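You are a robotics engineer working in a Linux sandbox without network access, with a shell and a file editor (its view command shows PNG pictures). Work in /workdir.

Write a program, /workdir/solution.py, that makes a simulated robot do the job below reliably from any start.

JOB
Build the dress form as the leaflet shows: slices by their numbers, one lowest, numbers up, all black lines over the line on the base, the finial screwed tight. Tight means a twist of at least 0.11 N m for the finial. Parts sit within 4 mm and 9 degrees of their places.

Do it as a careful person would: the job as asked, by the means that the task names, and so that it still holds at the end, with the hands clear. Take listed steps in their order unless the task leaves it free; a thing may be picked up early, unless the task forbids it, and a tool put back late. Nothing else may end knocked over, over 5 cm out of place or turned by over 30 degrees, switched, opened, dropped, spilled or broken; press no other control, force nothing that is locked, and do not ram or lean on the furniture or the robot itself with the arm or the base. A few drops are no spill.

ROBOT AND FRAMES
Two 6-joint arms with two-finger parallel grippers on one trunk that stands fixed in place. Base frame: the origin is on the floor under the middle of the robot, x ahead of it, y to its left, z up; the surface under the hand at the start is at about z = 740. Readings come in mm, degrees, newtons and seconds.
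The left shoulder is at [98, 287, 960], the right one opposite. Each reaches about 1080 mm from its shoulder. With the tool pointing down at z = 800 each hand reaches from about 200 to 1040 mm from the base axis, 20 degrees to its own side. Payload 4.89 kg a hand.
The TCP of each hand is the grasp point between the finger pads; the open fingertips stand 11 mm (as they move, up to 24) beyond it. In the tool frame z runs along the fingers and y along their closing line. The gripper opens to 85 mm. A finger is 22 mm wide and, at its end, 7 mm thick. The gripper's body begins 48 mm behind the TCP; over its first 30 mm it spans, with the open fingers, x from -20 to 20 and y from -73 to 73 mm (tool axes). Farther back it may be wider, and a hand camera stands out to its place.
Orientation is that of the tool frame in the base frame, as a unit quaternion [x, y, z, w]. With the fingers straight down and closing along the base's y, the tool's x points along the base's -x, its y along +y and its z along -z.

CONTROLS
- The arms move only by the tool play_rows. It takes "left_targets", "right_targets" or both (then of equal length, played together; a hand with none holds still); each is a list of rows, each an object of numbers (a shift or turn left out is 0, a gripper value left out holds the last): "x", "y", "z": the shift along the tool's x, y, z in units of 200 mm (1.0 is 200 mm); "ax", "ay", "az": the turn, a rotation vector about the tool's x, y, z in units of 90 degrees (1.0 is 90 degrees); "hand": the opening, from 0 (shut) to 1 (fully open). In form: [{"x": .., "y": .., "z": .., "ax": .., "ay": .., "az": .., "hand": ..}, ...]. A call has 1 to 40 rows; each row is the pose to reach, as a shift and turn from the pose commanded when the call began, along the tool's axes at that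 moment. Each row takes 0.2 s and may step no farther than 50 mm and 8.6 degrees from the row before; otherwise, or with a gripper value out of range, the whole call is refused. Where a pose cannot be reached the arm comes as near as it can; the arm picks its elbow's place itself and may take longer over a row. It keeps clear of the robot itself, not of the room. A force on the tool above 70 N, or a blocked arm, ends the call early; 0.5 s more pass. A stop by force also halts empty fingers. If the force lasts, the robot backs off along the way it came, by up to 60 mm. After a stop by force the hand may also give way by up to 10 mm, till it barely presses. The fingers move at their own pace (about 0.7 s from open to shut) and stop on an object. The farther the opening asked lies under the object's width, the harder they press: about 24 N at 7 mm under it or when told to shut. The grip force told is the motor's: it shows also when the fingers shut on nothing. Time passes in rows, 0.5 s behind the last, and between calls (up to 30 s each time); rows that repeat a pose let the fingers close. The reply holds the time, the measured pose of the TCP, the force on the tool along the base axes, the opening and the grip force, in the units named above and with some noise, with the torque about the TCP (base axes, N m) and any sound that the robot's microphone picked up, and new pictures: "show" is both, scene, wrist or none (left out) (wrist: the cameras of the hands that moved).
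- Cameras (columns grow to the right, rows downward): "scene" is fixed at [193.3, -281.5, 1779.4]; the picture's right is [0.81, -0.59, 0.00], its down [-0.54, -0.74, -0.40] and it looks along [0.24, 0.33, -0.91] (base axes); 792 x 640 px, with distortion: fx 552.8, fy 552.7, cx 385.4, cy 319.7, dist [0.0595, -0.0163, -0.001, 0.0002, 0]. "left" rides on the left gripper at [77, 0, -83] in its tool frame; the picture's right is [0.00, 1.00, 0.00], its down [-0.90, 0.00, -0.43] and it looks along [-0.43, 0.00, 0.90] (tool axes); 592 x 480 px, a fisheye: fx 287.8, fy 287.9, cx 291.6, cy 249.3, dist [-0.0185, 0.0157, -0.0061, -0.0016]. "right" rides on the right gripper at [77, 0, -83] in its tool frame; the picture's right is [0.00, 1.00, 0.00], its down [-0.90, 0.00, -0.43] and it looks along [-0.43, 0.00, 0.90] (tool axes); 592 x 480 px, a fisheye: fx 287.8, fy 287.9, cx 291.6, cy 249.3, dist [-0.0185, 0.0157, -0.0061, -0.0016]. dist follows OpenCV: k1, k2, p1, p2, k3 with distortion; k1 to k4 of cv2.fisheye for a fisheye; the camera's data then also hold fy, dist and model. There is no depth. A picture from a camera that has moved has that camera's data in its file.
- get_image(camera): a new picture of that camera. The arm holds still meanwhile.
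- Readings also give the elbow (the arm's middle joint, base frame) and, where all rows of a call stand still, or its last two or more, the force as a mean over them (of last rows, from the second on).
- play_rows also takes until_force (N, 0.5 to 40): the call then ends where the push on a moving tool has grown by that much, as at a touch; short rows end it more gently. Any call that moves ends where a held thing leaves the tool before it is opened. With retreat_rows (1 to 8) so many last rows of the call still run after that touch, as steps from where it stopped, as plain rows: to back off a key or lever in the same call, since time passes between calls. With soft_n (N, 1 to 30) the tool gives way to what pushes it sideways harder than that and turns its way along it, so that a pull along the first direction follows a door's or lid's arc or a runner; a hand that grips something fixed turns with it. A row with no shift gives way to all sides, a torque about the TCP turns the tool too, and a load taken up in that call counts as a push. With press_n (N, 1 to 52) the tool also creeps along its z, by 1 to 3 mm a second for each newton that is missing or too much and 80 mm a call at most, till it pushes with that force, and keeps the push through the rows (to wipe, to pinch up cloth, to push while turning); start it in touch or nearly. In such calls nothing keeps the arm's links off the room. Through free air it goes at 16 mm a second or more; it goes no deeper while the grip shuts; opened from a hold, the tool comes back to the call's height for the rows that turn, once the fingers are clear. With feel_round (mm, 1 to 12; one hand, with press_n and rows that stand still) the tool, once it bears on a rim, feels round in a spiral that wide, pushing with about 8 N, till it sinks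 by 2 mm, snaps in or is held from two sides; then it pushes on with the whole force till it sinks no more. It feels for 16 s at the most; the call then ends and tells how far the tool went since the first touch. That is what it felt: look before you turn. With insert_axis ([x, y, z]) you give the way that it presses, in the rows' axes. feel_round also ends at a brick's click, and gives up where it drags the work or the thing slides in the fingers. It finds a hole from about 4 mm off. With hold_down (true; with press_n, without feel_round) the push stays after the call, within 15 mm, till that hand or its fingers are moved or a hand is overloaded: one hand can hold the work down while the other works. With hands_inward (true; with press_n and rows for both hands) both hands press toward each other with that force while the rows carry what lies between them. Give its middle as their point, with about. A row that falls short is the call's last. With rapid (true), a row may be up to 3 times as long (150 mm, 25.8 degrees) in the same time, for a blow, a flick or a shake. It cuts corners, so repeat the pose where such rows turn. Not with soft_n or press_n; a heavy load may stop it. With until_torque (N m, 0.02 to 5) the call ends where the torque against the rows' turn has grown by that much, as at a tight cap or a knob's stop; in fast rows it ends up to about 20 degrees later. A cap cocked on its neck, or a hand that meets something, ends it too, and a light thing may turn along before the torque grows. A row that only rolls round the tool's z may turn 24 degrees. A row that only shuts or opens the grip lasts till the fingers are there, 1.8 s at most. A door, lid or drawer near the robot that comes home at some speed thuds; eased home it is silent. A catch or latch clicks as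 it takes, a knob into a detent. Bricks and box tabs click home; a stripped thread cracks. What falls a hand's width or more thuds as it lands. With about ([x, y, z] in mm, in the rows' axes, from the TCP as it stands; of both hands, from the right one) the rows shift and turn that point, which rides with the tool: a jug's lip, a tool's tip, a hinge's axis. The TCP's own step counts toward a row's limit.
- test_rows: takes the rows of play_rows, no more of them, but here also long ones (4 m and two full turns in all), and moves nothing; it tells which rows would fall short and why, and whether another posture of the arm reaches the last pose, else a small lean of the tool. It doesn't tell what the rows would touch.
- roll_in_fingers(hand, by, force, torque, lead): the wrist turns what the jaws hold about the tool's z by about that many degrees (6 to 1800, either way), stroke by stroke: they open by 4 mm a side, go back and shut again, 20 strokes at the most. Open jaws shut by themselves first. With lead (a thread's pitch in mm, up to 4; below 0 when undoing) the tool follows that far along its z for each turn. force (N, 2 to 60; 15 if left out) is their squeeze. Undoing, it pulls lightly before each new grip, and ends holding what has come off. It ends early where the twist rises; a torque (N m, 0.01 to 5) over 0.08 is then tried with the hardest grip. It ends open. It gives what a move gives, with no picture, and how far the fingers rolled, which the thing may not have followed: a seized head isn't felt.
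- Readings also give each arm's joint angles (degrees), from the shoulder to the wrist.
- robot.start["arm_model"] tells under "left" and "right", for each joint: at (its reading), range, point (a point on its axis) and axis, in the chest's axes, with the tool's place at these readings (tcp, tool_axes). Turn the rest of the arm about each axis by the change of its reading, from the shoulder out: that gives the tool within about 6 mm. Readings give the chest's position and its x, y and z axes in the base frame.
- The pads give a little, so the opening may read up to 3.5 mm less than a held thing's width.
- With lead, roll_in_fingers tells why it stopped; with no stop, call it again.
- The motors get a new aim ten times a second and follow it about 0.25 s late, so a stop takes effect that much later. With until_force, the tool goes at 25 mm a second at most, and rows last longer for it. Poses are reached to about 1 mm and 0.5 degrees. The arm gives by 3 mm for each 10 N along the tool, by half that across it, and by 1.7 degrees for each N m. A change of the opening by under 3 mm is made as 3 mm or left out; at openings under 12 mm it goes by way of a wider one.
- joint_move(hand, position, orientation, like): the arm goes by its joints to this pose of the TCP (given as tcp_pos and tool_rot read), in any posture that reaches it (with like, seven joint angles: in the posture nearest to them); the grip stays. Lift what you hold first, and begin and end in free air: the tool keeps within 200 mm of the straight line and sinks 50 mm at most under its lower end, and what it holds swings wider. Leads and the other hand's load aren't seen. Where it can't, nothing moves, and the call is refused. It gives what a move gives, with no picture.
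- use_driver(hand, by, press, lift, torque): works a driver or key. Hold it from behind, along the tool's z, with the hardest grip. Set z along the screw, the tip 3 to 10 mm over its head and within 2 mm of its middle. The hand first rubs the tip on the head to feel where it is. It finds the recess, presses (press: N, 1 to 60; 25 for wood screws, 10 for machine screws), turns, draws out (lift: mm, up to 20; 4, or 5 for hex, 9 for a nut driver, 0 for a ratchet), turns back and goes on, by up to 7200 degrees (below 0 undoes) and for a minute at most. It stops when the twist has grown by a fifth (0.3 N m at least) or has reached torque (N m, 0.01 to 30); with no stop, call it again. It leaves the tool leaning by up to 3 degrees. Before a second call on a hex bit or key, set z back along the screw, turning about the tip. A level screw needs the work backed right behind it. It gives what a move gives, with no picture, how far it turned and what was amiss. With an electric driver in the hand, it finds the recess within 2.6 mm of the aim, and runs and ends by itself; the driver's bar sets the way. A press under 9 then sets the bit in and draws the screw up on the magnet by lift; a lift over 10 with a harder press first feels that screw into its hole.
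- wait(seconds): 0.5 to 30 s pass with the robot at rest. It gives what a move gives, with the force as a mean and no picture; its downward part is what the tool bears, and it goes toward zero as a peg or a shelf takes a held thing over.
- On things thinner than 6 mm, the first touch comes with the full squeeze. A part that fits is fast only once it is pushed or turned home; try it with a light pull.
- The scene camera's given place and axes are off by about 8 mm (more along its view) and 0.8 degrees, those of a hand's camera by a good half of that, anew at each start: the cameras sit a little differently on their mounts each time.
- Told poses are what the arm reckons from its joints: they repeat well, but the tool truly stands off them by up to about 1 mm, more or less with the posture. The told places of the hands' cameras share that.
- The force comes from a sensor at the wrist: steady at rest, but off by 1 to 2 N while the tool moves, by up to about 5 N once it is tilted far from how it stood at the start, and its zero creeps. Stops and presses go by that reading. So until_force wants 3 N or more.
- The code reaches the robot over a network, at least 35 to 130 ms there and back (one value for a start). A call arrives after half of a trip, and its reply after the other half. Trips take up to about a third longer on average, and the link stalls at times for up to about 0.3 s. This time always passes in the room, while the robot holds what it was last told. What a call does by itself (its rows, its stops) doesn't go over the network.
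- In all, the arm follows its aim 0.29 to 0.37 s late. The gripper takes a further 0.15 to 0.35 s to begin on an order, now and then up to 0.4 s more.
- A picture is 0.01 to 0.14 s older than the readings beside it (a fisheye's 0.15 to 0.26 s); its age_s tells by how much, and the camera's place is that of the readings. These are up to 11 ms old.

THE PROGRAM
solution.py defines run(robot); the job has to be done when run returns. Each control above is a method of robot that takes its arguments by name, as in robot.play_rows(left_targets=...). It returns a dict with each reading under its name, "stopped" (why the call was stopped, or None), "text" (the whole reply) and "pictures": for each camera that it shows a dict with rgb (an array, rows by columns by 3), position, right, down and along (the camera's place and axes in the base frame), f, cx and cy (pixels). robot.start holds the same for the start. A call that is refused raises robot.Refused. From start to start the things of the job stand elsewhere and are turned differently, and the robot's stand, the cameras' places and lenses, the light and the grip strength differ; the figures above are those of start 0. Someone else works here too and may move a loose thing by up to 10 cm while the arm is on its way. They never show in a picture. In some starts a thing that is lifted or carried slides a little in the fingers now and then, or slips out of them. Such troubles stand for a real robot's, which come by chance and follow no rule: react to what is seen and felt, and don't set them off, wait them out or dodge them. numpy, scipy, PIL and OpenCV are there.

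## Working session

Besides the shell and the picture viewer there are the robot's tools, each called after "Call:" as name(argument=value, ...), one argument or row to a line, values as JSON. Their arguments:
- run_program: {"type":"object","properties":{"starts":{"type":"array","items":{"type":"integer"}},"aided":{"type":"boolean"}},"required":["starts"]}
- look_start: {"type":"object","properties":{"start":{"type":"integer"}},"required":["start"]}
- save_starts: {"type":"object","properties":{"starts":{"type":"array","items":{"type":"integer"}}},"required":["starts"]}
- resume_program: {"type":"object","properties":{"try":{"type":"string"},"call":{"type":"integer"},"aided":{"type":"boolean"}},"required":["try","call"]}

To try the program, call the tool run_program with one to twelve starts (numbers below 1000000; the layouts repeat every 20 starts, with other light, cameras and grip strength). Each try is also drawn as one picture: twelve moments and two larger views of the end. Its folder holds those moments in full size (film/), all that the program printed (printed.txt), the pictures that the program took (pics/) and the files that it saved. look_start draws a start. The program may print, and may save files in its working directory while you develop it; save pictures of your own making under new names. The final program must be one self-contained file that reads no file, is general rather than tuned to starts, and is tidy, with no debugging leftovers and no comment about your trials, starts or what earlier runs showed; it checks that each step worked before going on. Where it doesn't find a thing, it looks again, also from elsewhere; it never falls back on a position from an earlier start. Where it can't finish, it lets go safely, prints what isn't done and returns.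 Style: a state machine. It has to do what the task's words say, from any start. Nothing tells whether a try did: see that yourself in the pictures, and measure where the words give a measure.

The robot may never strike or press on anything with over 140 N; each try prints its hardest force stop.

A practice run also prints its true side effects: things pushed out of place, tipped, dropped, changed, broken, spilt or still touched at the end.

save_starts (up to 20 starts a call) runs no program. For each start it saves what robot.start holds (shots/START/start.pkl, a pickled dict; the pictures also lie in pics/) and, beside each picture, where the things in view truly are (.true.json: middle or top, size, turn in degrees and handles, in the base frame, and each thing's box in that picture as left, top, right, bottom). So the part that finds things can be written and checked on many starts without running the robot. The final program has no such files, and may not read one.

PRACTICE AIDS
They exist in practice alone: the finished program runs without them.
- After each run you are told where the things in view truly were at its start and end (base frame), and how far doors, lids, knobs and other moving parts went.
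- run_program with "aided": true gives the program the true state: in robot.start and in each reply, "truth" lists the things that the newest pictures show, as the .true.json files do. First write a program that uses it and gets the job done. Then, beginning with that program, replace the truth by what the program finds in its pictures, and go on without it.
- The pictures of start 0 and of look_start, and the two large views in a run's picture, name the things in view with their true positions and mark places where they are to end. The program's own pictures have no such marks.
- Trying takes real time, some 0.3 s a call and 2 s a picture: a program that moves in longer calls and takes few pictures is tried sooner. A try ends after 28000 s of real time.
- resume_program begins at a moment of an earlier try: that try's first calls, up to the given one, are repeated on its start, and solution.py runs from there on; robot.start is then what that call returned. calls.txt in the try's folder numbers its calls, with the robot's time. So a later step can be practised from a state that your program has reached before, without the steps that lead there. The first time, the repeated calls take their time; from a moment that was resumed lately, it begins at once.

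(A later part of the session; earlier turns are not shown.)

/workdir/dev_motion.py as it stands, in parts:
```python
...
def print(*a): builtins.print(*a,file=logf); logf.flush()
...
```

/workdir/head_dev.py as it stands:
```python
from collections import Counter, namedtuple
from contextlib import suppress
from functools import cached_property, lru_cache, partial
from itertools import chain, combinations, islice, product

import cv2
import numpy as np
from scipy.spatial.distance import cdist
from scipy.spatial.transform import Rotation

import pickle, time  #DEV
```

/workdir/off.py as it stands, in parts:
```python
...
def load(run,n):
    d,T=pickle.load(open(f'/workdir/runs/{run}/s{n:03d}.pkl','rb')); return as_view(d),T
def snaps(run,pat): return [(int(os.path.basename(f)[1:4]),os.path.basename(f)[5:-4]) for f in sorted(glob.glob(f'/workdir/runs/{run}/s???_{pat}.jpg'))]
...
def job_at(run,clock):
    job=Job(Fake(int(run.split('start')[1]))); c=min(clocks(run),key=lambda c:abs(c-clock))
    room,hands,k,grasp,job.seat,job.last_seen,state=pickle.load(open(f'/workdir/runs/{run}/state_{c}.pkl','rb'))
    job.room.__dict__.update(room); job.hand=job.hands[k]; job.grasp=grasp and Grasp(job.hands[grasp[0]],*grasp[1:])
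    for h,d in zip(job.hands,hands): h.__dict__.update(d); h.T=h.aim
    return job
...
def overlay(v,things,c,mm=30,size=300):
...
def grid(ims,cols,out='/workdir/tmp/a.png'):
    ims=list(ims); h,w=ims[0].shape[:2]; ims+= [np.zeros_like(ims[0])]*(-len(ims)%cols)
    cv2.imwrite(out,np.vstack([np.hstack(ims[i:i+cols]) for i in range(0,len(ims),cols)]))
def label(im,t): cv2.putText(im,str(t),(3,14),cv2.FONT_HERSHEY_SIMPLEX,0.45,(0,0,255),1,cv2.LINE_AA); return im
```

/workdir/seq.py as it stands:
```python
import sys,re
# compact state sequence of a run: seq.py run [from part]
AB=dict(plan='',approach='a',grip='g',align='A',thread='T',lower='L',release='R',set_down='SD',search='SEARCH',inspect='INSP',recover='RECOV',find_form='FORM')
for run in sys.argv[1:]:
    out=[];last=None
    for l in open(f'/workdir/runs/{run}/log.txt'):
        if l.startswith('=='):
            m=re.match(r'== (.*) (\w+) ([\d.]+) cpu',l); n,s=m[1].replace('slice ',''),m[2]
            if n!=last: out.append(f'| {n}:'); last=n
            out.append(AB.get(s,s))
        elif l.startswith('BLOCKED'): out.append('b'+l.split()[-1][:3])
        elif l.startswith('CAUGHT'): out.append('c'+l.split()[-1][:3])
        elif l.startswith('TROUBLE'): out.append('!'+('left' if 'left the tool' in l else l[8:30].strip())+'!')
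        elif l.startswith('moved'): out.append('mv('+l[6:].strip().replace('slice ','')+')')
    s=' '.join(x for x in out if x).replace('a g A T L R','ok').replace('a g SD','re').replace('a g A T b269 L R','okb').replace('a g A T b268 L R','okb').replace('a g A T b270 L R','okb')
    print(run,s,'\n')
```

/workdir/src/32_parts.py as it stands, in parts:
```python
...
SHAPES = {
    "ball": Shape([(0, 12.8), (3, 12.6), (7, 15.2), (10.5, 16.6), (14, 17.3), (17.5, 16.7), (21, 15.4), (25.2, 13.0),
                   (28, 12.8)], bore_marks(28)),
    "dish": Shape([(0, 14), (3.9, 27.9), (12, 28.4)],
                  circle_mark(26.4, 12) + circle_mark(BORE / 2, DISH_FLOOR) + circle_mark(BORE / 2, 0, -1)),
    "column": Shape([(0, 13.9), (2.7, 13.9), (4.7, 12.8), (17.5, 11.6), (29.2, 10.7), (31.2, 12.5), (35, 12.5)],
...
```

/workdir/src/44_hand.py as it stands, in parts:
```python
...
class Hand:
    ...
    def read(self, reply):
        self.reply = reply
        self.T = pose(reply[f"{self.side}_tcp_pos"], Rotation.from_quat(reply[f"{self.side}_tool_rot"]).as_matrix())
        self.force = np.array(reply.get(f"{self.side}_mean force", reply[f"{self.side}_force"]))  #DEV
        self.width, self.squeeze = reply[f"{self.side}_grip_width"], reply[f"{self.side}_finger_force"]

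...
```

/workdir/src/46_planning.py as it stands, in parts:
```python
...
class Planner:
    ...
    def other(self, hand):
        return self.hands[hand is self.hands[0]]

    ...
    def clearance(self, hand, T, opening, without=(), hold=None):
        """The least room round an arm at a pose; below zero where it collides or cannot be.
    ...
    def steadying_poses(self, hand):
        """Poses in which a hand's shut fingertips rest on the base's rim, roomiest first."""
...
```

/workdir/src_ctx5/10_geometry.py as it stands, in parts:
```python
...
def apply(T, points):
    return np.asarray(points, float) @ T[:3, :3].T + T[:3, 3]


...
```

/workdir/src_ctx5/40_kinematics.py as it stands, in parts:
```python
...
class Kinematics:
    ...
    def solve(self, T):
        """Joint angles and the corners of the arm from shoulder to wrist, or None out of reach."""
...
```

View /workdir/runs/013_start2/film.png

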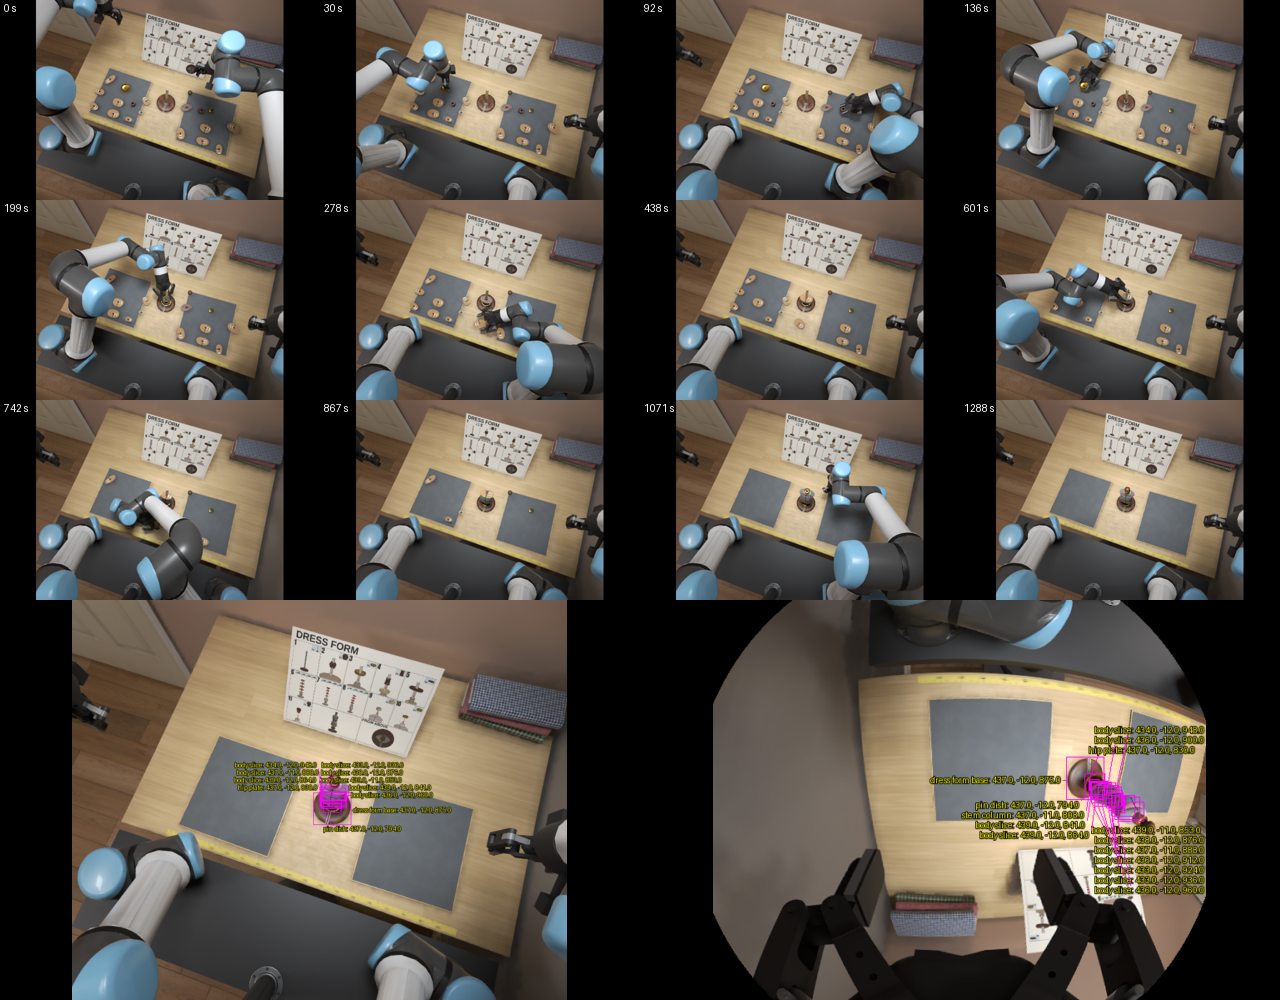

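```bash
cd /workdir; sed -i "s/find_form='FORM')/find_form='FORM',steady='St',engage='E',tighten='Ti',check_finial='Ch')/" seq.py; python3 seq.py 013_start{2,3,4,7,8,14,6,16,9,18,5}; grep -c ORACLE runs/013*/log.txt | tr '\n' ' '; grep -n "hardest press" runs/013*/log.txt | cut -c1-60 | awk -F: '{print $1}' | uniq -c
```

```text
013_start2 | ball: start find_room survey ok | dish: ok | column: ok | plate: ok | 1: re okb | 2: re ok | 3: re ok | 4: ok | 5: re ok | 6: ok | 7: ok | 8: re ok | 9: ok | 10: ok | 11: ok | 12: re ok | neck: re ok | cap: ok | finial: a g A St A E Ti Ti R INSP Ch | None: finish 

013_start3 | ball: start find_room survey ok | dish: ok | column: re ok | plate: ok | 1: ok | 2: ok | 3: okb | 4: re ok | 5: ok | 6: re ok | 7: ok | 8: ok | 9: ok | 10: ok | 11: re a g A T b267 L R | 12: ok | neck: ok | cap: ok | finial: a re a g A St A E Ti Ti R INSP Ch | None: finish 

013_start4 | ball: start find_room survey SEARCH ok | dish: ok | column: ok | plate: re ok | 1: okb | 2: re okb | 3: re ok | 4: ok | 5: ok | 6: ok | 7: ok | 8: ok | 9: ok | 10: ok | 11: re ok | 12: ok | neck: re ok | cap: ok | finial: a g A St A E Ti Ti R INSP Ch | None: finish 

013_start7 | ball: start find_room survey SEARCH ok INSP | dish: ok | column: ok | plate: re ok | 1: re ok | 2: ok | 3: ok | 4: ok | 5: ok | 6: SEARCH re SEARCH re SEARCH ok | 7: ok | 8: a g SEARCH re ok | 9: ok | 10: ok | 11: ok | 12: ok | neck: re ok | cap: ok | finial: a g A St A E Ti Ti R INSP Ch | None: finish 

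013_start8 | ball: start find_room survey ok | dish: ok | column: ok | plate: ok | 1: re ok | 2: ok | 3: okb | 4: ok | 5: ok | 6: ok | 7: re ok | 8: okb | 9: re ok | 10: ok | 11: a g A T b257 A T b273 b264 SD a g A T b259 L R | 12: ok | neck: ok | cap: ok | finial: re a g A St A E Ti Ti R INSP Ch | None: finish 

013_start14 | ball: start find_room survey SEARCH re ok | dish: ok | column: ok | plate: ok | 1: re ok | 2: ok | 3: a g A T b251 L R | 4: ok | 5: ok | 6: ok | 7: re ok | 8: ok | 9: ok | 10: okb | 11: ok | 12: re ok | neck: ok | cap: ok | finial: re a g A St A E Ti Ti R INSP Ch | None: finish 

013_start6 | ball: start find_room survey ok | dish: ok | column: ok | plate: re ok | 1: ok | 2: re ok | 3: okb | 4: re a g A T b267 L R | 5: re ok | 6: ok | 7: re ok | 8: re ok | 9: a mv(9) SEARCH re ok | 10: ok | 11: re ok | 12: re ok | neck: re ok | cap: ok | finial: a g A St A E Ti Ti R INSP Ch | None: finish 

013_start16 | ball: start find_room survey ok | dish: ok | column: ok | plate: ok | 1: re ok | 2: ok | 3: ok | 4: a g A !left! RECOV SD a g !left! RECOV SEARCH ok | 5: ok | 6: a re ok | 7: ok | 8: a g !left! RECOV SEARCH ok | 9: ok | 10: ok | 11: ok | 12: a g !out of reach! RECOV SEARCH ok | neck: ok | cap: ok | finial: re a g A St !stopped in row 4 (left! RECOV SD a g A St !stopped in row 4 (left! RECOV !stopped in row 1 (left! RECOV !stopped in row 2 (left! RECOV SD a g A St !stopped in row 4 (left! RECOV !stopped in row 1 (left! RECOV !stopped in row 1 (left! RECOV SD a g A St !stopped in row 4 (left! RECOV SD a g A St !stopped in row 4 (left! RECOV SD a g A St !stopped in row 4 (left! RECOV !stopped in row 1 (left! RECOV !stopped in row 5 (left! RECOV SD a g A E Ti Ti R INSP Ch | None: finish 

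013_start9 | ball: start find_room survey SEARCH ok | dish: ok | column: ok | plate: a g A SD ok | 1: ok | 2: okb | 3: okb | 4: re okb | 5: a g A !left! RECOV SEARCH ok | 6: a mv(8) SEARCH re !left! RECOV SEARCH okb | 7: ok | 8: ok | 9: ok | 10: a g A !left! RECOV SEARCH a mv(finial) SEARCH okb | 11: re ok | 12: ok | neck: ok | cap: ok | finial: a g A St !stopped in row 4 (left! RECOV SD a g A St !stopped in row 4 (left! RECOV SD a g A St !stopped in row 4 (left! RECOV SD a g A St !stopped in row 4 (left! RECOV SD a g A St !stopped in row 4 (left! RECOV SD a g A St !stopped in row 5 (left! RECOV SD a g A E A E A E A E A E A E give_up 

013_start18 | ball: start find_room survey ok | dish: ok | column: ok | plate: ok | 1: a g !left! RECOV SEARCH re ok | 2: ok | 3: ok | 4: ok | 5: ok | 6: ok | 7: okb | 8: a g A T b267 L R | 9: ok | 10: a g A !left! RECOV INSP SEARCH SEARCH SEARCH SEARCH SEARCH SEARCH SEARCH SEARCH SEARCH SEARCH SEARCH SEARCH give_up 

013_start5 | ball: start find_room survey ok | dish: ok | column: ok | plate: a g A SD ok | 1: a g A T b241 L c118 R | 2: re ok | 3: re ok | 4: a mv(4) SEARCH re a g A !left! RECOV INSP SEARCH INSP SEARCH INSP SEARCH INSP SEARCH INSP SEARCH INSP SEARCH INSP SEARCH INSP SEARCH INSP SEARCH INSP SEARCH INSP SEARCH !the arm fell short! RECOV give_up 

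runs/013_start0/log.txt:1 runs/013_start14/log.txt:6 runs/013_start16/log.txt:0 runs/013_start18/log.txt:0 runs/013_start2/log.txt:0 runs/013_start3/log.txt:0 runs/013_start4/log.txt:1 runs/013_start5/log.txt:15 runs/013_start6/log.txt:6 runs/013_start7/log.txt:0 runs/013_start8/log.txt:0 runs/013_start9/log.txt:0       3 runs/013_start16/log.txt
```

```bash
cd /workdir; awk '/== finial plan/{p=1} p' runs/013_start16/log.txt | cut -c1-260 | head -50; tail -5 runs/013_start16/calls.txt; ls runs/013_start16 | grep -v "^s[0-9t]"
```

```text
== finial plan 1088.8 cpu 52
grasp right [ 703.3  -223.17  748.68   -0.81  -76.06   -0.86] tool az 179 lean 30 restage 0 37 
== finial approach 1088.8 cpu 54
r 18  [ 677.7  -222.64  815.27] err [-0.4   0.14  0.03  0.17  0.2  -0.07] F [0.2 0.8 0.1] w 38.0 0.1 t 1095.0  
seen [-1.01  0.97 -1.35 -0.32 -0.26 -0.05] 0.63 False
   snap 105
== finial grip 1095.0 cpu 54
r 10 {'until_force': 4} [ 678.69 -221.53  768.85] err [ 0.21 -0.27 -0.05 -0.02  0.13  0.19] F [-0.2  1.1 -0.1] w 38.0 0.0 t 1097.8  
r 1  [ 678.69 -221.53  768.85] err [ 0.11 -0.27 -0.05 -0.02  0.13  0.19] F [-0.07  1.19 -0.07] w 25.5 18.6 t 1099.3  
r 1  [ 678.69 -221.53  768.85] err [ 0.11 -0.27 -0.05 -0.02  0.13  0.19] F [-0.03  1.22 -0.03] w 25.5 18.9 t 1100.2  
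r 4  [ 678.69 -221.53  813.85] err [ 0.11 -0.17 -0.05 -0.02  0.13  0.19] F [-0.1  0.8 -0.9] w 25.5 18.8 t 1101.7  
== finial set_down 1101.7 cpu 54
r 22  [408.63 -64.48 815.05] err [ 0.17 -0.42 -0.95  0.05 -0.01  0.  ] F [-1.4  0.   1.4] w 25.5 19.6 t 1108.3  
hold [-2.86  0.55  0.    0.   -0.    0.  ] 0.63 0.63
   snap 106
r 3  [408.73 -64.74 785.05] err [-0.13  0.04 -0.05  0.13 -0.02 -0.09] F [-1.4  0.2  1.2] w 25.5 19.9 t 1109.8  
r 12 {'until_force': 3} [408.69 -64.72 772.  ] err [ 0.11  0.12  0.    0.09 -0.01 -0.06] F [-1.1  0.3  1.2] w 25.5 19.4 t 1112.8 stopped in row 12 (right hand): the force on the tool changed by as much as was asked; the 
r 1  [408.69 -64.72 772.  ] err [ 0.11  0.12  0.   -0.03  0.    0.03] F [-1.27  0.08  1.12] w 42.8 0.1 t 1114.3  
r 4  [408.69 -64.72 817.  ] err [-0.19  0.02  0.   -0.03  0.    0.03] F [-0.9  0.   0.1] w 42.8 0.0 t 1115.8  
== finial plan 1115.8 cpu 56
grasp right [400.48 -48.98 740.     0.     0.   -60.09] tool az -60 lean 0 direct 48 
== finial approach 1115.8 cpu 57
r 24  [401.01 -50.01 817.31] err [ 0.29  0.11  0.29 -0.23  0.02  0.23] F [ 0.   0.6 -0.2] w 48.8 0.1 t 1122.5  
r 4  [400.48 -48.98 817.33] err [ 0.12 -0.22 -0.13 -0.06 -0.1   0.09] F [ 0.5 -0.1 -0.1] w 48.8 0.0 t 1124.0  
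seen [ 1.37 -1.97 -0.   -0.   -0.    0.03] 0.52 True
   snap 107
== finial grip 1124.0 cpu 57
r 10 {'until_force': 4} [399.46 -51.16 772.33] err [ 0.04 -0.54  0.37 -0.1   0.06  0.06] F [0.2 0.5 0.3] w 48.8 0.1 t 1127.0  
r 1  [399.46 -51.16 772.33] err [ 0.04 -0.54  0.37 -0.1   0.06  0.06] F [0.05 0.45 0.07] w 25.5 18.8 t 1128.5  
r 1  [399.46 -51.16 772.33] err [ 0.04 -0.54  0.37 -0.1   0.06  0.06] F [0.14 0.48 0.12] w 25.5 19.3 t 1129.5  
r 4  [399.46 -51.16 817.33] err [ 0.14 -0.54  0.57 -0.1   0.06  0.06] F [ 0.5  0.6 -0.1] w 25.5 18.2 t 1131.1  
== finial align 1131.1 cpu 57
== finial steady 1131.1 cpu 57
r 19  [ 340.   -416.01 1220.  ] err [-1.    1.11  0.6  -0.   -0.11  0.  ] F [-0.1  0.3 -0.2] w 25.5 19.7 t 1135.9  
l 21  [506.6   -0.33 820.19] err [-0.2   0.33  0.01 -0.11 -0.11 -0.16] F [-0.2  1.1 -1.7] w 0.0 27.7 t 1140.9  
l 1  [506.46  -0.1  820.2 ] err [ 0.04 -0.    0.2  -0.03 -0.03 -0.05] F [-0.15  0.61 -1.62] w 0.0 27.2 t 1141.8  
l 8 {'until_force': 5} [506.6   -0.33 783.19] err [ 0.2   0.33  0.41 -0.11 -0.11 -0.16] F [ 0.2  0.4 -1.6] w 0.0 27.1 t 1144.1  
l 9 {'until_force': 4} [506.6   -0.33 775.1 ] err [-0.3   0.23  0.   -0.11 -0.11 -0.16] F [ 0.1  0.2 -0.4] w 0.0 27.0 t 1146.4 stopped in row 9 (left hand): the force on the tool changed by as much as was asked; the c 
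holder -59.99999999999999 59.999999999999986 True [-0.3   0.23 -0.09]
l 5 {'press_n': 15, 'hold_down': True} [506.3  -0.1 775.1] err [ 0.    0.    0.   -0.23 -0.52 -0.12] F [-1.45  3.07  4.5 ] w 0.0 25.5 t 1147.6 stopped in row 4 (left hand): the arm was blocked (forearm on something outside); the comm 
TROUBLE stopped in row 4 (left hand): the arm was blocked (forearm on something outside); the commanded pose is now the measured one 
== finial recover 1147.6 cpu 57
l 4  [506.3  -0.1 820.1] err [ 0.2   0.2  -1.   -0.19 -0.43 -0.15] F [-0.2  0.5 -2.2] w 0.0 26.9 t 1149.1  
l 21  [ 340.  440. 1220.] err [-1.9   1.6  -2.4  -0.23 -0.46 -0.11] F [ 0.8 -0.9 -0.4] w 0.0 27.5 t 1154.5  
l 2  [ 340.  440. 1220.] err [-0.3   0.   -0.3   0.11  0.23 -0.11] F [ 0.4  0.  -0.7] w 0.0 27.0 t 1155.6  
r 2  [ 339.3  -415.23 1220.42] err [-0.6   0.33 -0.02 -0.   -0.03  0.11] F [-0.26  0.4  -0.43] w 25.5 18.6 t 1156.8  
r 5  [ 339.3  -415.23 1240.42] err [-0.5   0.43  0.38 -0.   -0.03  0.11] F [0.3 0.2 0. ] w 25.5 19.7 t 1158.5  
== finial set_down 1158.5 cpu 57
r 16  [401.23 -51.67 817.33] err [-0.53  0.27 -0.43  0.    0.    0.11] F [0.  0.2 0.3] w 25.5 20.0 t 1163.5  
hold [ 0.88  0.77 -5.81  0.36  0.61 -0.03] 0.67 0.43
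827 1617.7 s test_rows
828 1620.2 s play_rows
829 1620.2 s get_image
830 1620.5 s test_rows
831 1624.2 s play_rows
calls.txt
film
film.png
log.txt
pics
printed.txt
room001.pkl
room042.pkl
room067.pkl
room089.pkl
solution.py
```

```bash
cd /workdir; awk '/== finial steady/{p=1} p' runs/013_start16/log.txt | grep -E "^l |TROUBLE|holder" | cut -c1-300 | sed -n 12,42p; awk '/== finial steady/{p=1} p' runs/013_start9/log.txt | grep -E "^l |TROUBLE|holder" | cut -c1-300 | head -8; cat runs/013_start16/printed.txt; ls runs/013_start16/film
```

```text
l 2  [506.6   -0.33 820.19] err [ 0.4  -0.67  0.11  0.07 -0.27  0.16] F [ 0.1  0.8 -2.3] w 0.0 27.7 t 1190.9  
l 1  [506.72  -0.53 820.22] err [ 0.38 -0.17 -0.02  0.05 -0.19  0.11] F [-0.22  0.87 -2.  ] w 0.0 27.7 t 1191.8  
l 8 {'until_force': 5} [506.6   -0.33 783.19] err [ 0.3  -0.17  0.21  0.07 -0.27  0.16] F [-0.2  0.6 -1. ] w 0.0 28.1 t 1194.2  
l 9 {'until_force': 4} [506.6   -0.33 775.1 ] err [ 0.3  -0.07  0.    0.07 -0.27  0.16] F [ 0.2  0.2 -0.6] w 0.0 24.1 t 1196.5 stopped in row 9 (left hand): the force on the tool changed by as much as was asked; the c 
holder -59.99999999999999 59.999999999999986 True [ 0.3  -0.07 -0.09]
l 5 {'press_n': 15, 'hold_down': True} [507.2   0.1 775. ] err [ 0.    0.    0.   -0.05 -0.68  0.19] F [-0.96  1.52  3.42] w 0.0 27.6 t 1197.6 stopped in row 4 (left hand): the arm was blocked (forearm on something outside); the comm 
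TROUBLE stopped in row 4 (left hand): the arm was blocked (forearm on something outside); the commanded pose is now the measured one 
l 4  [506.9   0.1 775.1] err [0. 0. 0. 0. 0. 0.] F [-0.3  0.6 -1.2] w 0.0 27.0 t 1198.3 stopped in row 1 (left hand): the arm was blocked (forearm on something outside); the comm 
TROUBLE stopped in row 1 (left hand): the arm was blocked (forearm on something outside); the commanded pose is now the measured one 
TROUBLE stopped in row 2 (left hand): the arm was blocked (forearm on something outside); the commanded pose is now the measured one 
l 21  [ 340.  440. 1220.] err [-0.8   0.1  -0.1  -0.   -0.34  0.  ] F [ 0.6  0.  -0.3] w 0.0 27.8 t 1210.0  
l 21  [506.6   -0.33 820.19] err [ 0.4   0.33  0.11  0.14 -0.08 -0.04] F [-0.4  1.1 -1.6] w 0.0 27.1 t 1240.7  
l 1  [506.88  -0.1  820.27] err [ 0.12  0.1   0.03  0.04 -0.02 -0.01] F [-0.56  0.8  -1.54] w 0.0 27.9 t 1241.6  
l 8 {'until_force': 5} [506.6   -0.33 783.19] err [ 0.3   0.23 -0.09  0.14 -0.08 -0.04] F [ 0.   0.5 -1.3] w 0.0 27.7 t 1243.9  
l 9 {'until_force': 4} [506.6   -0.33 775.1 ] err [ 0.1   0.23  0.   -0.08 -0.13 -0.02] F [ 0.   0.3 -0.5] w 0.0 27.2 t 1246.2 stopped in row 9 (left hand): the force on the tool changed by as much as was asked; the c 
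holder -59.99999999999999 59.999999999999986 True [ 0.1   0.23 -0.09]
l 5 {'press_n': 15, 'hold_down': True} [507.3   0.1 775.4] err [ 0.    0.    0.   -0.16 -0.68  0.09] F [-1.5   1.57  5.18] w 0.0 27.5 t 1248.2 stopped in row 4 (left hand): the arm was blocked (forearm on something outside); the comm 
TROUBLE stopped in row 4 (left hand): the arm was blocked (forearm on something outside); the commanded pose is now the measured one 
l 4  [507.4   0.1 775.7] err [0. 0. 0. 0. 0. 0.] F [-0.4  0.5 -4. ] w 0.0 27.8 t 1249.0 stopped in row 1 (left hand): the arm was blocked (forearm on something outside); the comm 
TROUBLE stopped in row 1 (left hand): the arm was blocked (forearm on something outside); the commanded pose is now the measured one 
TROUBLE stopped in row 1 (left hand): the arm was blocked (forearm on something outside); the commanded pose is now the measured one 
l 21  [ 340.  440. 1220.] err [-0.1   1.2  -0.9  -0.34 -0.23  0.11] F [ 0.9 -0.2 -0.3] w 0.0 27.4 t 1258.9  
l 21  [506.6   -0.33 820.19] err [ 0.6   0.13  0.31 -0.04 -0.27  0.06] F [-0.4  1.2 -1.5] w 0.0 27.6 t 1289.0  
l 1  [507.02  -0.24 820.41] err [ 0.08  0.04  0.19 -0.01 -0.08  0.02] F [-0.15  0.91 -1.49] w 0.0 27.2 t 1289.9  
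l 8 {'until_force': 5} [506.6   -0.33 783.19] err [ 0.4   0.03  0.61 -0.06  0.22  0.06] F [ 0.   0.5 -1.8] w 0.0 27.4 t 1292.3  
l 9 {'until_force': 4} [506.6   -0.33 775.3 ] err [ 0.4   0.13  0.   -0.16  0.16  0.17] F [ 0.3  0.6 -0.7] w 0.0 27.6 t 1294.7 stopped in row 9 (left hand): the force on the tool changed by as much as was asked; the c 
holder -59.99999999999999 59.999999999999986 True [0.4  0.13 0.11]
l 5 {'press_n': 15, 'hold_down': True} [507.4   0.2 775.1] err [ 0.    0.    0.   -0.39 -0.36  0.05] F [-1.52  1.56  5.43] w 0.0 27.9 t 1296.6 stopped in row 4 (left hand): the arm was blocked (forearm on something outside); the comm 
TROUBLE stopped in row 4 (left hand): the arm was blocked (forearm on something outside); the commanded pose is now the measured one 
l 4  [507.4   0.2 820.1] err [-0.3   0.1   0.   -0.39 -0.36  0.05] F [ 0.3  0.4 -2.4] w 0.0 27.3 t 1298.1  
l 21  [ 340.  440. 1220.] err [-2.3   1.5  -2.5  -0.11 -0.23 -0.11] F [ 0.5 -0.6 -0.5] w 0.0 27.3 t 1303.2  
l 21  [640.83 -24.81 820.19] err [ 0.47  0.21  0.21 -0.11  0.   -0.1 ] F [ 0.6  2.1 -2.7] w 0.0 16.8 t 1286.5  
l 1  [641.16 -24.66 820.34] err [ 0.24  0.26  0.16  0.02 -0.03 -0.12] F [ 0.68  2.19 -2.81] w 0.0 16.0 t 1287.5  
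l 8 {'until_force': 5} [640.83 -24.81 783.19] err [ 0.37  0.51 -0.19 -0.06 -0.03 -0.18] F [ 1.   2.2 -2.8] w 0.0 16.5 t 1289.8  
l 9 {'until_force': 4} [640.83 -24.81 775.2 ] err [ 0.27  0.51  0.   -0.06 -0.03 -0.18] F [ 1.   2.2 -2.4] w 0.0 16.1 t 1292.0 stopped in row 8 (left hand): the force on the tool changed by as much as was asked; the c 
holder -59.99999999999999 59.999999999999986 True [0.27 0.51 0.01]
l 5 {'press_n': 15, 'hold_down': True} [642.5 -24.4 776.1] err [ 0.    0.    0.   -0.49 -0.96 -0.1 ] F [-0.66  2.93  4.18] w 0.0 17.0 t 1293.3 stopped in row 4 (left hand): the arm was blocked (forearm on something outside); the comm 
TROUBLE stopped in row 4 (left hand): the arm was blocked (forearm on something outside); the commanded pose is now the measured one 
l 4  [642.5 -24.4 821.1] err [-1.    1.2  -2.   -0.36 -0.74 -0.11] F [ 1.2  2.  -3.6] w 0.0 16.3 t 1294.8  
The dress form is built.
00_0s.png
01_44s.png
02_93s.png
03_158s.png
04_262s.png
05_364s.png
06_571s.png
07_744s.png
08_919s.png
09_1136s.png
10_1333s.png
11_1624s.png
```

View /workdir/runs/013_start16/film.png

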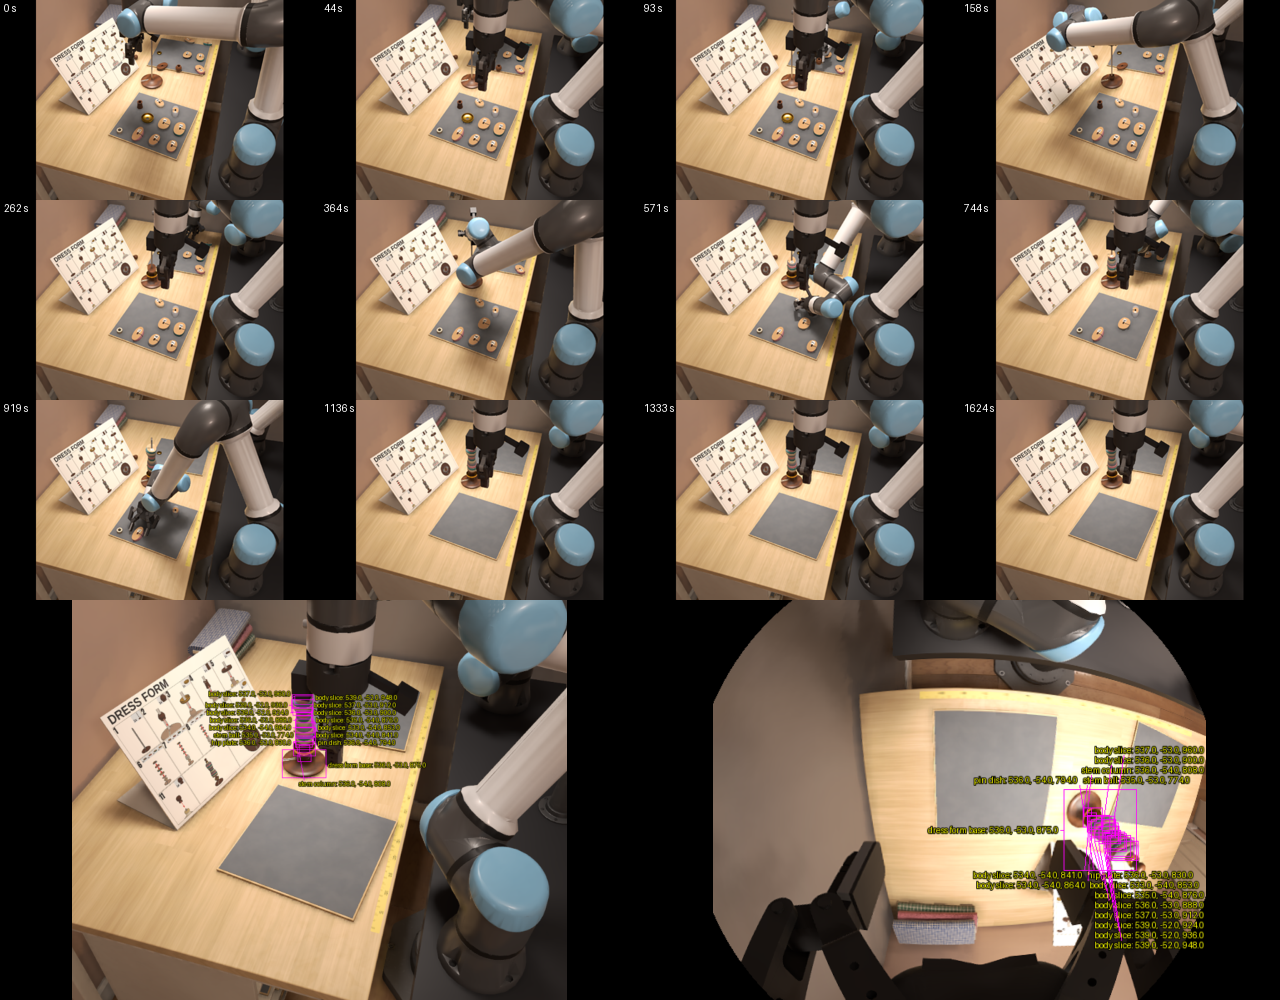

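```bash
cd /workdir; cat > t41.py <<'E'
from off import *
for run in ('013_start16','013_start9','013_start2','013_start3','013_start6','013_start7','013_start14'):
    L=open(f'runs/{run}/log.txt').read().split('\n'); c=float([l for l in L if l.startswith('== finial steady')][0].split()[3])
    job=job_at(run,c); P=job.planner; h=P.other(job.hand); T=P.steadying_poses(h)[0]
    j,C=h.arm.solve(T); print(run,h.side,'q',j.round(),'clear',round(P.clearance(h,T,0,['form']),1),'cam',job.room.camera.round()); print('   ',*[c.round() for c in C[2:]],T[:3,3].round())
E
python3 t41.py
```

```text
013_start16 left q [ 16.  54. 128. 233.  53. 154.] clear 10.1 cam [ 212.  989. 1692.]
    [ 390.  324. 1210.] [379. 327. 818.] [342. 199. 818.] [402. 181. 896.] [507.  -0. 775.]
013_start9 left q [ 15.  56. 107. 214.  52. 153.] clear 10.9 cam [ 378.  -44. 1847.]
    [ 403.  330. 1195.] [509. 302. 819.] [475. 173. 819.] [536. 157. 896.] [641. -25. 775.]
013_start2 left q [ 14.  58. 143. 251.  51. 153.] clear 5.8 cam [ 171.  -69. 1857.]
    [ 410.  333. 1185.] [273. 367. 819.] [241. 237. 819.] [303. 222. 896.] [408.  40. 775.]
013_start3 left q [ 17.  52. 126. 221.  43. 142.] clear 20.1 cam [  87.  770. 1141.]
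    [ 381.  319. 1220.] [391. 316. 828.] [351. 188. 828.] [421. 166. 896.] [475. -37. 775.]
013_start6 left q [ 12.  58. 102. 209.  50. 151.] clear 12.3 cam [ 310.  -43. 1835.]
    [ 411.  343. 1187.] [546. 313. 820.] [517. 182. 820.] [581. 168. 896.] [686. -13. 775.]
013_start7 left q [  8.  53. 127. 227.  47. 148.] clear 15.2 cam [ 263.  166. 1864.]
    [ 396.  372. 1215.] [394. 372. 823.] [375. 240. 823.] [442. 230. 896.] [547.  48. 775.]
013_start14 right q [  7.  55. 110. 211.  46. 147.] clear 15.9 cam [ 496.  313. 1810.]
    [ 406. -376. 1203.] [ 507. -363.  824.] [ 490. -230.  824.] [ 558. -222.  896.] [663. -40. 775.]
```

```bash
cd /workdir; grep -c blocked runs/013*/log.txt | tr '\n' ' '; echo; awk '/== finial engage/{if(!p)print prev3"\n"prev2"\n"prev; p=1} p; {prev3=prev2;prev2=prev;prev=$0}' runs/013_start9/log.txt | cut -c1-230 | head -24; grep -E "^(hold|rod|rel|seen)" runs/013_start9/log.txt | tail -32 | cut -c1-200
```

```text
runs/013_start0/log.txt:0 runs/013_start14/log.txt:0 runs/013_start16/log.txt:28 runs/013_start18/log.txt:0 runs/013_start2/log.txt:0 runs/013_start3/log.txt:0 runs/013_start4/log.txt:0 runs/013_start5/log.txt:0 runs/013_start6/log.txt:0 runs/013_start7/log.txt:0 runs/013_start8/log.txt:0 runs/013_start9/log.txt:12 
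   snap 126
r 8  [ 664.79  -77.94 1051.07] err [-0.19 -0.16  0.43  0.14  0.19 -0.02] F [-0.1  0.1  0.6] w 25.6 19.7 t 1591.3  
rel [  0.33   0.02 273.22  -0.17  -0.17  -0.02]
== finial engage 1591.3 cpu 85
r 10 {'until_force': 3} [ 664.72  -78.   1041.8 ] err [-0.22  0.1   1.    0.1   0.01 -0.01] F [-0.1  0.   2.4] w 25.6 19.9 t 1594.0  
r 4  [ 664.72  -78.   1057.07] err [-0.42  0.2   0.13  0.09  0.12 -0.01] F [0.2 0.5 0.1] w 25.6 20.0 t 1595.6  
== finial align 1595.6 cpu 85
r 8  [ 718.09  -96.97 1058.1 ] err [ 0.21 -0.13  0.4   0.06 -0.27 -0.02] F [0.3 0.1 0.6] w 25.6 19.4 t 1598.3  
r 5  [ 708.37  -41.82 1058.03] err [-0.17  0.32 -0.03  0.06 -0.27 -0.02] F [0.2 0.1 0.4] w 25.6 19.6 t 1600.1  
hold [-0.21 -0.1  -0.   -0.   -0.   -0.  ] 0.64 0.64
   snap 127
rod (array([ 0.07, -0.15]), 0.4) (array([ 0.  , -0.05]), 0.4) (array([ 0.16, -0.22]), 0.4)
   snap 128
   snap 129
r 8  [ 665.16  -78.   1051.07] err [ 0.04  0.   -0.07 -0.32  0.15 -0.02] F [0.2 0.4 0.6] w 25.6 19.3 t 1602.7  
rel [  0.1    0.2  272.72   0.29  -0.21  -0.02]
== finial engage 1602.7 cpu 85
r 9 {'until_force': 3} [ 665.18  -78.   1042.12] err [ 0.12 -0.1   0.38 -0.21  0.1  -0.01] F [0.1 0.1 1.9] w 25.6 19.9 t 1605.2  
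r 4  [ 665.18  -78.   1057.71] err [-0.18  0.    0.59 -0.21  0.1  -0.01] F [0.2 0.4 0.4] w 25.6 19.9 t 1606.7  
== finial align 1606.7 cpu 86
r 8  [ 718.47  -97.03 1058.1 ] err [ 0.23 -0.47 -0.5   0.15  0.08 -0.02] F [0.2 0.1 0.6] w 25.6 19.6 t 1609.4  
r 5  [ 708.74  -41.89 1058.04] err [-0.34  0.19  0.06  0.15  0.08 -0.02] F [0.7 0.2 0.4] w 25.6 20.3 t 1611.2  
hold [ 0.07  0.13  0.   -0.   -0.   -0.  ] 0.64 0.64
   snap 130
seen [ 3.23 -0.78 -0.    0.    0.    0.  ] 0.36 True
holder -59.99999999999999 59.999999999999986 True [0.27 0.81 0.11]
hold [ 3.96  0.56 -5.9   0.14 -0.11 -0.06] 0.6 0.41
seen [ 3.4  -0.06 -0.    0.   -0.    0.01] 0.37 True
holder -59.99999999999999 59.999999999999986 True [-0.13  0.51  0.11]
hold [ 3.13  0.21 -5.84 -0.13  0.12  0.  ] 0.59 0.4
seen [ 3.56 -0.22 -0.   -0.    0.    0.  ] 0.36 True
holder -59.99999999999999 59.999999999999986 True [0.07 0.31 0.21]
hold [ 3.42  0.23 -5.86 -0.13 -0.13 -0.  ] 0.63 0.43
seen [ 3.51 -0.34 -0.   -0.   -0.   -0.02] 0.37 True
holder -59.99999999999999 59.999999999999986 True [ 0.37 -0.49  0.31]
hold [ 3.87  0.39 -5.86  0.07  0.26 -0.03] 0.6 0.4
seen [ 3.88  0.15 -0.   -0.   -0.   -0.02] 0.37 True
hold [ 3.81  0.43 -5.88  0.07 -0.97 -0.  ] 0.63 0.34
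rod (array([-2.22, -0.29]), 0.35) (array([-2.71, -0.59]), 0.37) (array([2.49, 0.49]), 0.18)
rel [  0.33   0.02 273.22  -0.17  -0.17  -0.02]
hold [-0.21 -0.1  -0.   -0.   -0.   -0.  ] 0.64 0.64
rod (array([ 0.07, -0.15]), 0.4) (array([ 0.  , -0.05]), 0.4) (array([ 0.16, -0.22]), 0.4)
rel [  0.1    0.2  272.72   0.29  -0.21  -0.02]
hold [ 0.07  0.13  0.   -0.   -0.   -0.  ] 0.64 0.64
rod (array([-0.11, -0.35]), 0.44) (array([-0.17, -0.36]), 0.44) (array([-0.04, -0.43]), 0.44)
rel [  0.19  -0.01 273.03  -0.16  -0.05  -0.02]
hold [-0.05 -0.36 -0.01 -0.   -0.   -0.  ] 0.63 0.63
rod (array([ 0.01, -0.02]), 0.44) (array([-0.03, -0.03]), 0.44) (array([0.06, 0.02]), 0.44)
rel [  0.11  -0.08 272.92   0.18  -0.08   0.1 ]
hold [ 0.1   0.27 -0.01 -0.   -0.   -0.  ] 0.64 0.64
rod (array([-0.25, -0.25]), 0.41) (array([-0.33, -0.21]), 0.41) (array([ 0.2 , -0.37]), 0.37)
rel [ -0.16  -0.22 273.22  -0.04  -0.06   0.09]
hold [-0.02  0.31 -0.01 -0.   -0.   -0.  ] 0.63 0.63
rod (array([0.27, 0.02]), 0.42) (array([0.18, 0.02]), 0.42) (array([0.32, 0.02]), 0.42)
rel [  0.1   -0.22 272.91  -0.04  -0.06   0.09]
hold [-0.04 -0.18  0.02 -0.    0.    0.  ] 0.63 0.63
```

```bash
cd /workdir; for s in 2 3 4 7 8 14 6 16; do echo "--- $s"; awk '/== finial plan/{p=1} p' runs/013_start$s/log.txt | grep -E "^(hold |seen|finial at)" | head -6 | cut -c1-100; done; python3 - <<'E'
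from off import *
ims=[]
for run in ('013_start9','013_start16','013_start8'):
    S=snaps(run,'finial_pre')[-2:]+snaps(run,'finial_held')[:1]+snaps(run,'finial_held')[-1:]
    for n,tag in (S if len(S)==4 else S+S[-1:]):
        v,T=load(run,n); ims.append(label(overlay(v,[(SHAPES['finial'],T)],apply(T,(0,0,14)),28,320),f'{run[4:]} {n} {tag[7:]}'))
grid(ims,4)
E
```

```text
--- 2
seen [-0.34 -0.05 -0.    0.    0.    0.01] 0.51 True
hold [ 0.48 -0.16  0.   -0.   -0.    0.  ] 0.62 0.62
finial at 268.9681878705221
--- 3
seen [-1.22 -0.14  0.71  1.02  0.61  0.18] 0.47 False
seen [-0.34 -0.02  0.08  0.36  0.04  0.05] 0.47 False
hold [ 1.49  0.57  0.07  0.   -0.   -0.  ] 0.41 0.41
seen [ 1.11  1.62  0.   -0.    0.    0.  ] 0.51 True
hold [0.7  0.35 0.03 0.   0.   0.  ] 0.68 0.68
finial at 268.79712180436314
--- 4
seen [0.63 0.22 0.   0.   0.   0.01] 0.54 True
hold [-0.48  0.29 -0.04  0.   -0.    0.  ] 0.63 0.63
finial at 268.53016019401906
--- 7
seen [ 1.45 -0.34  0.    0.    0.   -0.  ] 0.51 True
hold [ 0.93  0.04 -0.01  0.   -0.01 -0.  ] 0.61 0.61
finial at 267.961062263394
--- 8
seen [-0.73  0.9  -1.86  0.85  0.05  0.13] 0.57 False
hold [ 0.87 -0.38 -0.04  0.   -0.    0.  ] 0.48 0.48
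seen [ 0.99  0.47 -0.   -0.    0.    0.01] 0.55 True
hold [-0.77 -0.43 -0.05 -0.   -0.   -0.  ] 0.68 0.68
finial at 271.6181771023166
--- 14
seen [ 0.51 -1.95 -0.62 -0.09 -0.19 -0.03] 0.55 False
hold [ 0.13  0.1   0.01  0.    0.   -0.  ] 0.62 0.62
seen [ 0.19 -0.52 -0.   -0.    0.   -0.  ] 0.54 True
hold [ 0.26  0.19 -0.04 -0.   -0.   -0.  ] 0.63 0.63
finial at 269.5279617710708
--- 6
seen [-0.5   0.62  0.    0.    0.    0.01] 0.55 True
hold [ 0.61  0.08 -0.01 -0.   -0.   -0.  ] 0.61 0.61
finial at 268.2602303617125
--- 16
seen [-1.01  0.97 -1.35 -0.32 -0.26 -0.05] 0.63 False
hold [-2.86  0.55  0.    0.   -0.    0.  ] 0.63 0.63
seen [ 1.37 -1.97 -0.   -0.   -0.    0.03] 0.52 True
hold [ 0.88  0.77 -5.81  0.36  0.61 -0.03] 0.67 0.43
seen [-0.1  -0.08 -0.   -0.   -0.   -0.01] 0.56 True
hold [-0.34  0.62  0.02  0.    0.   -0.  ] 0.61 0.61
```

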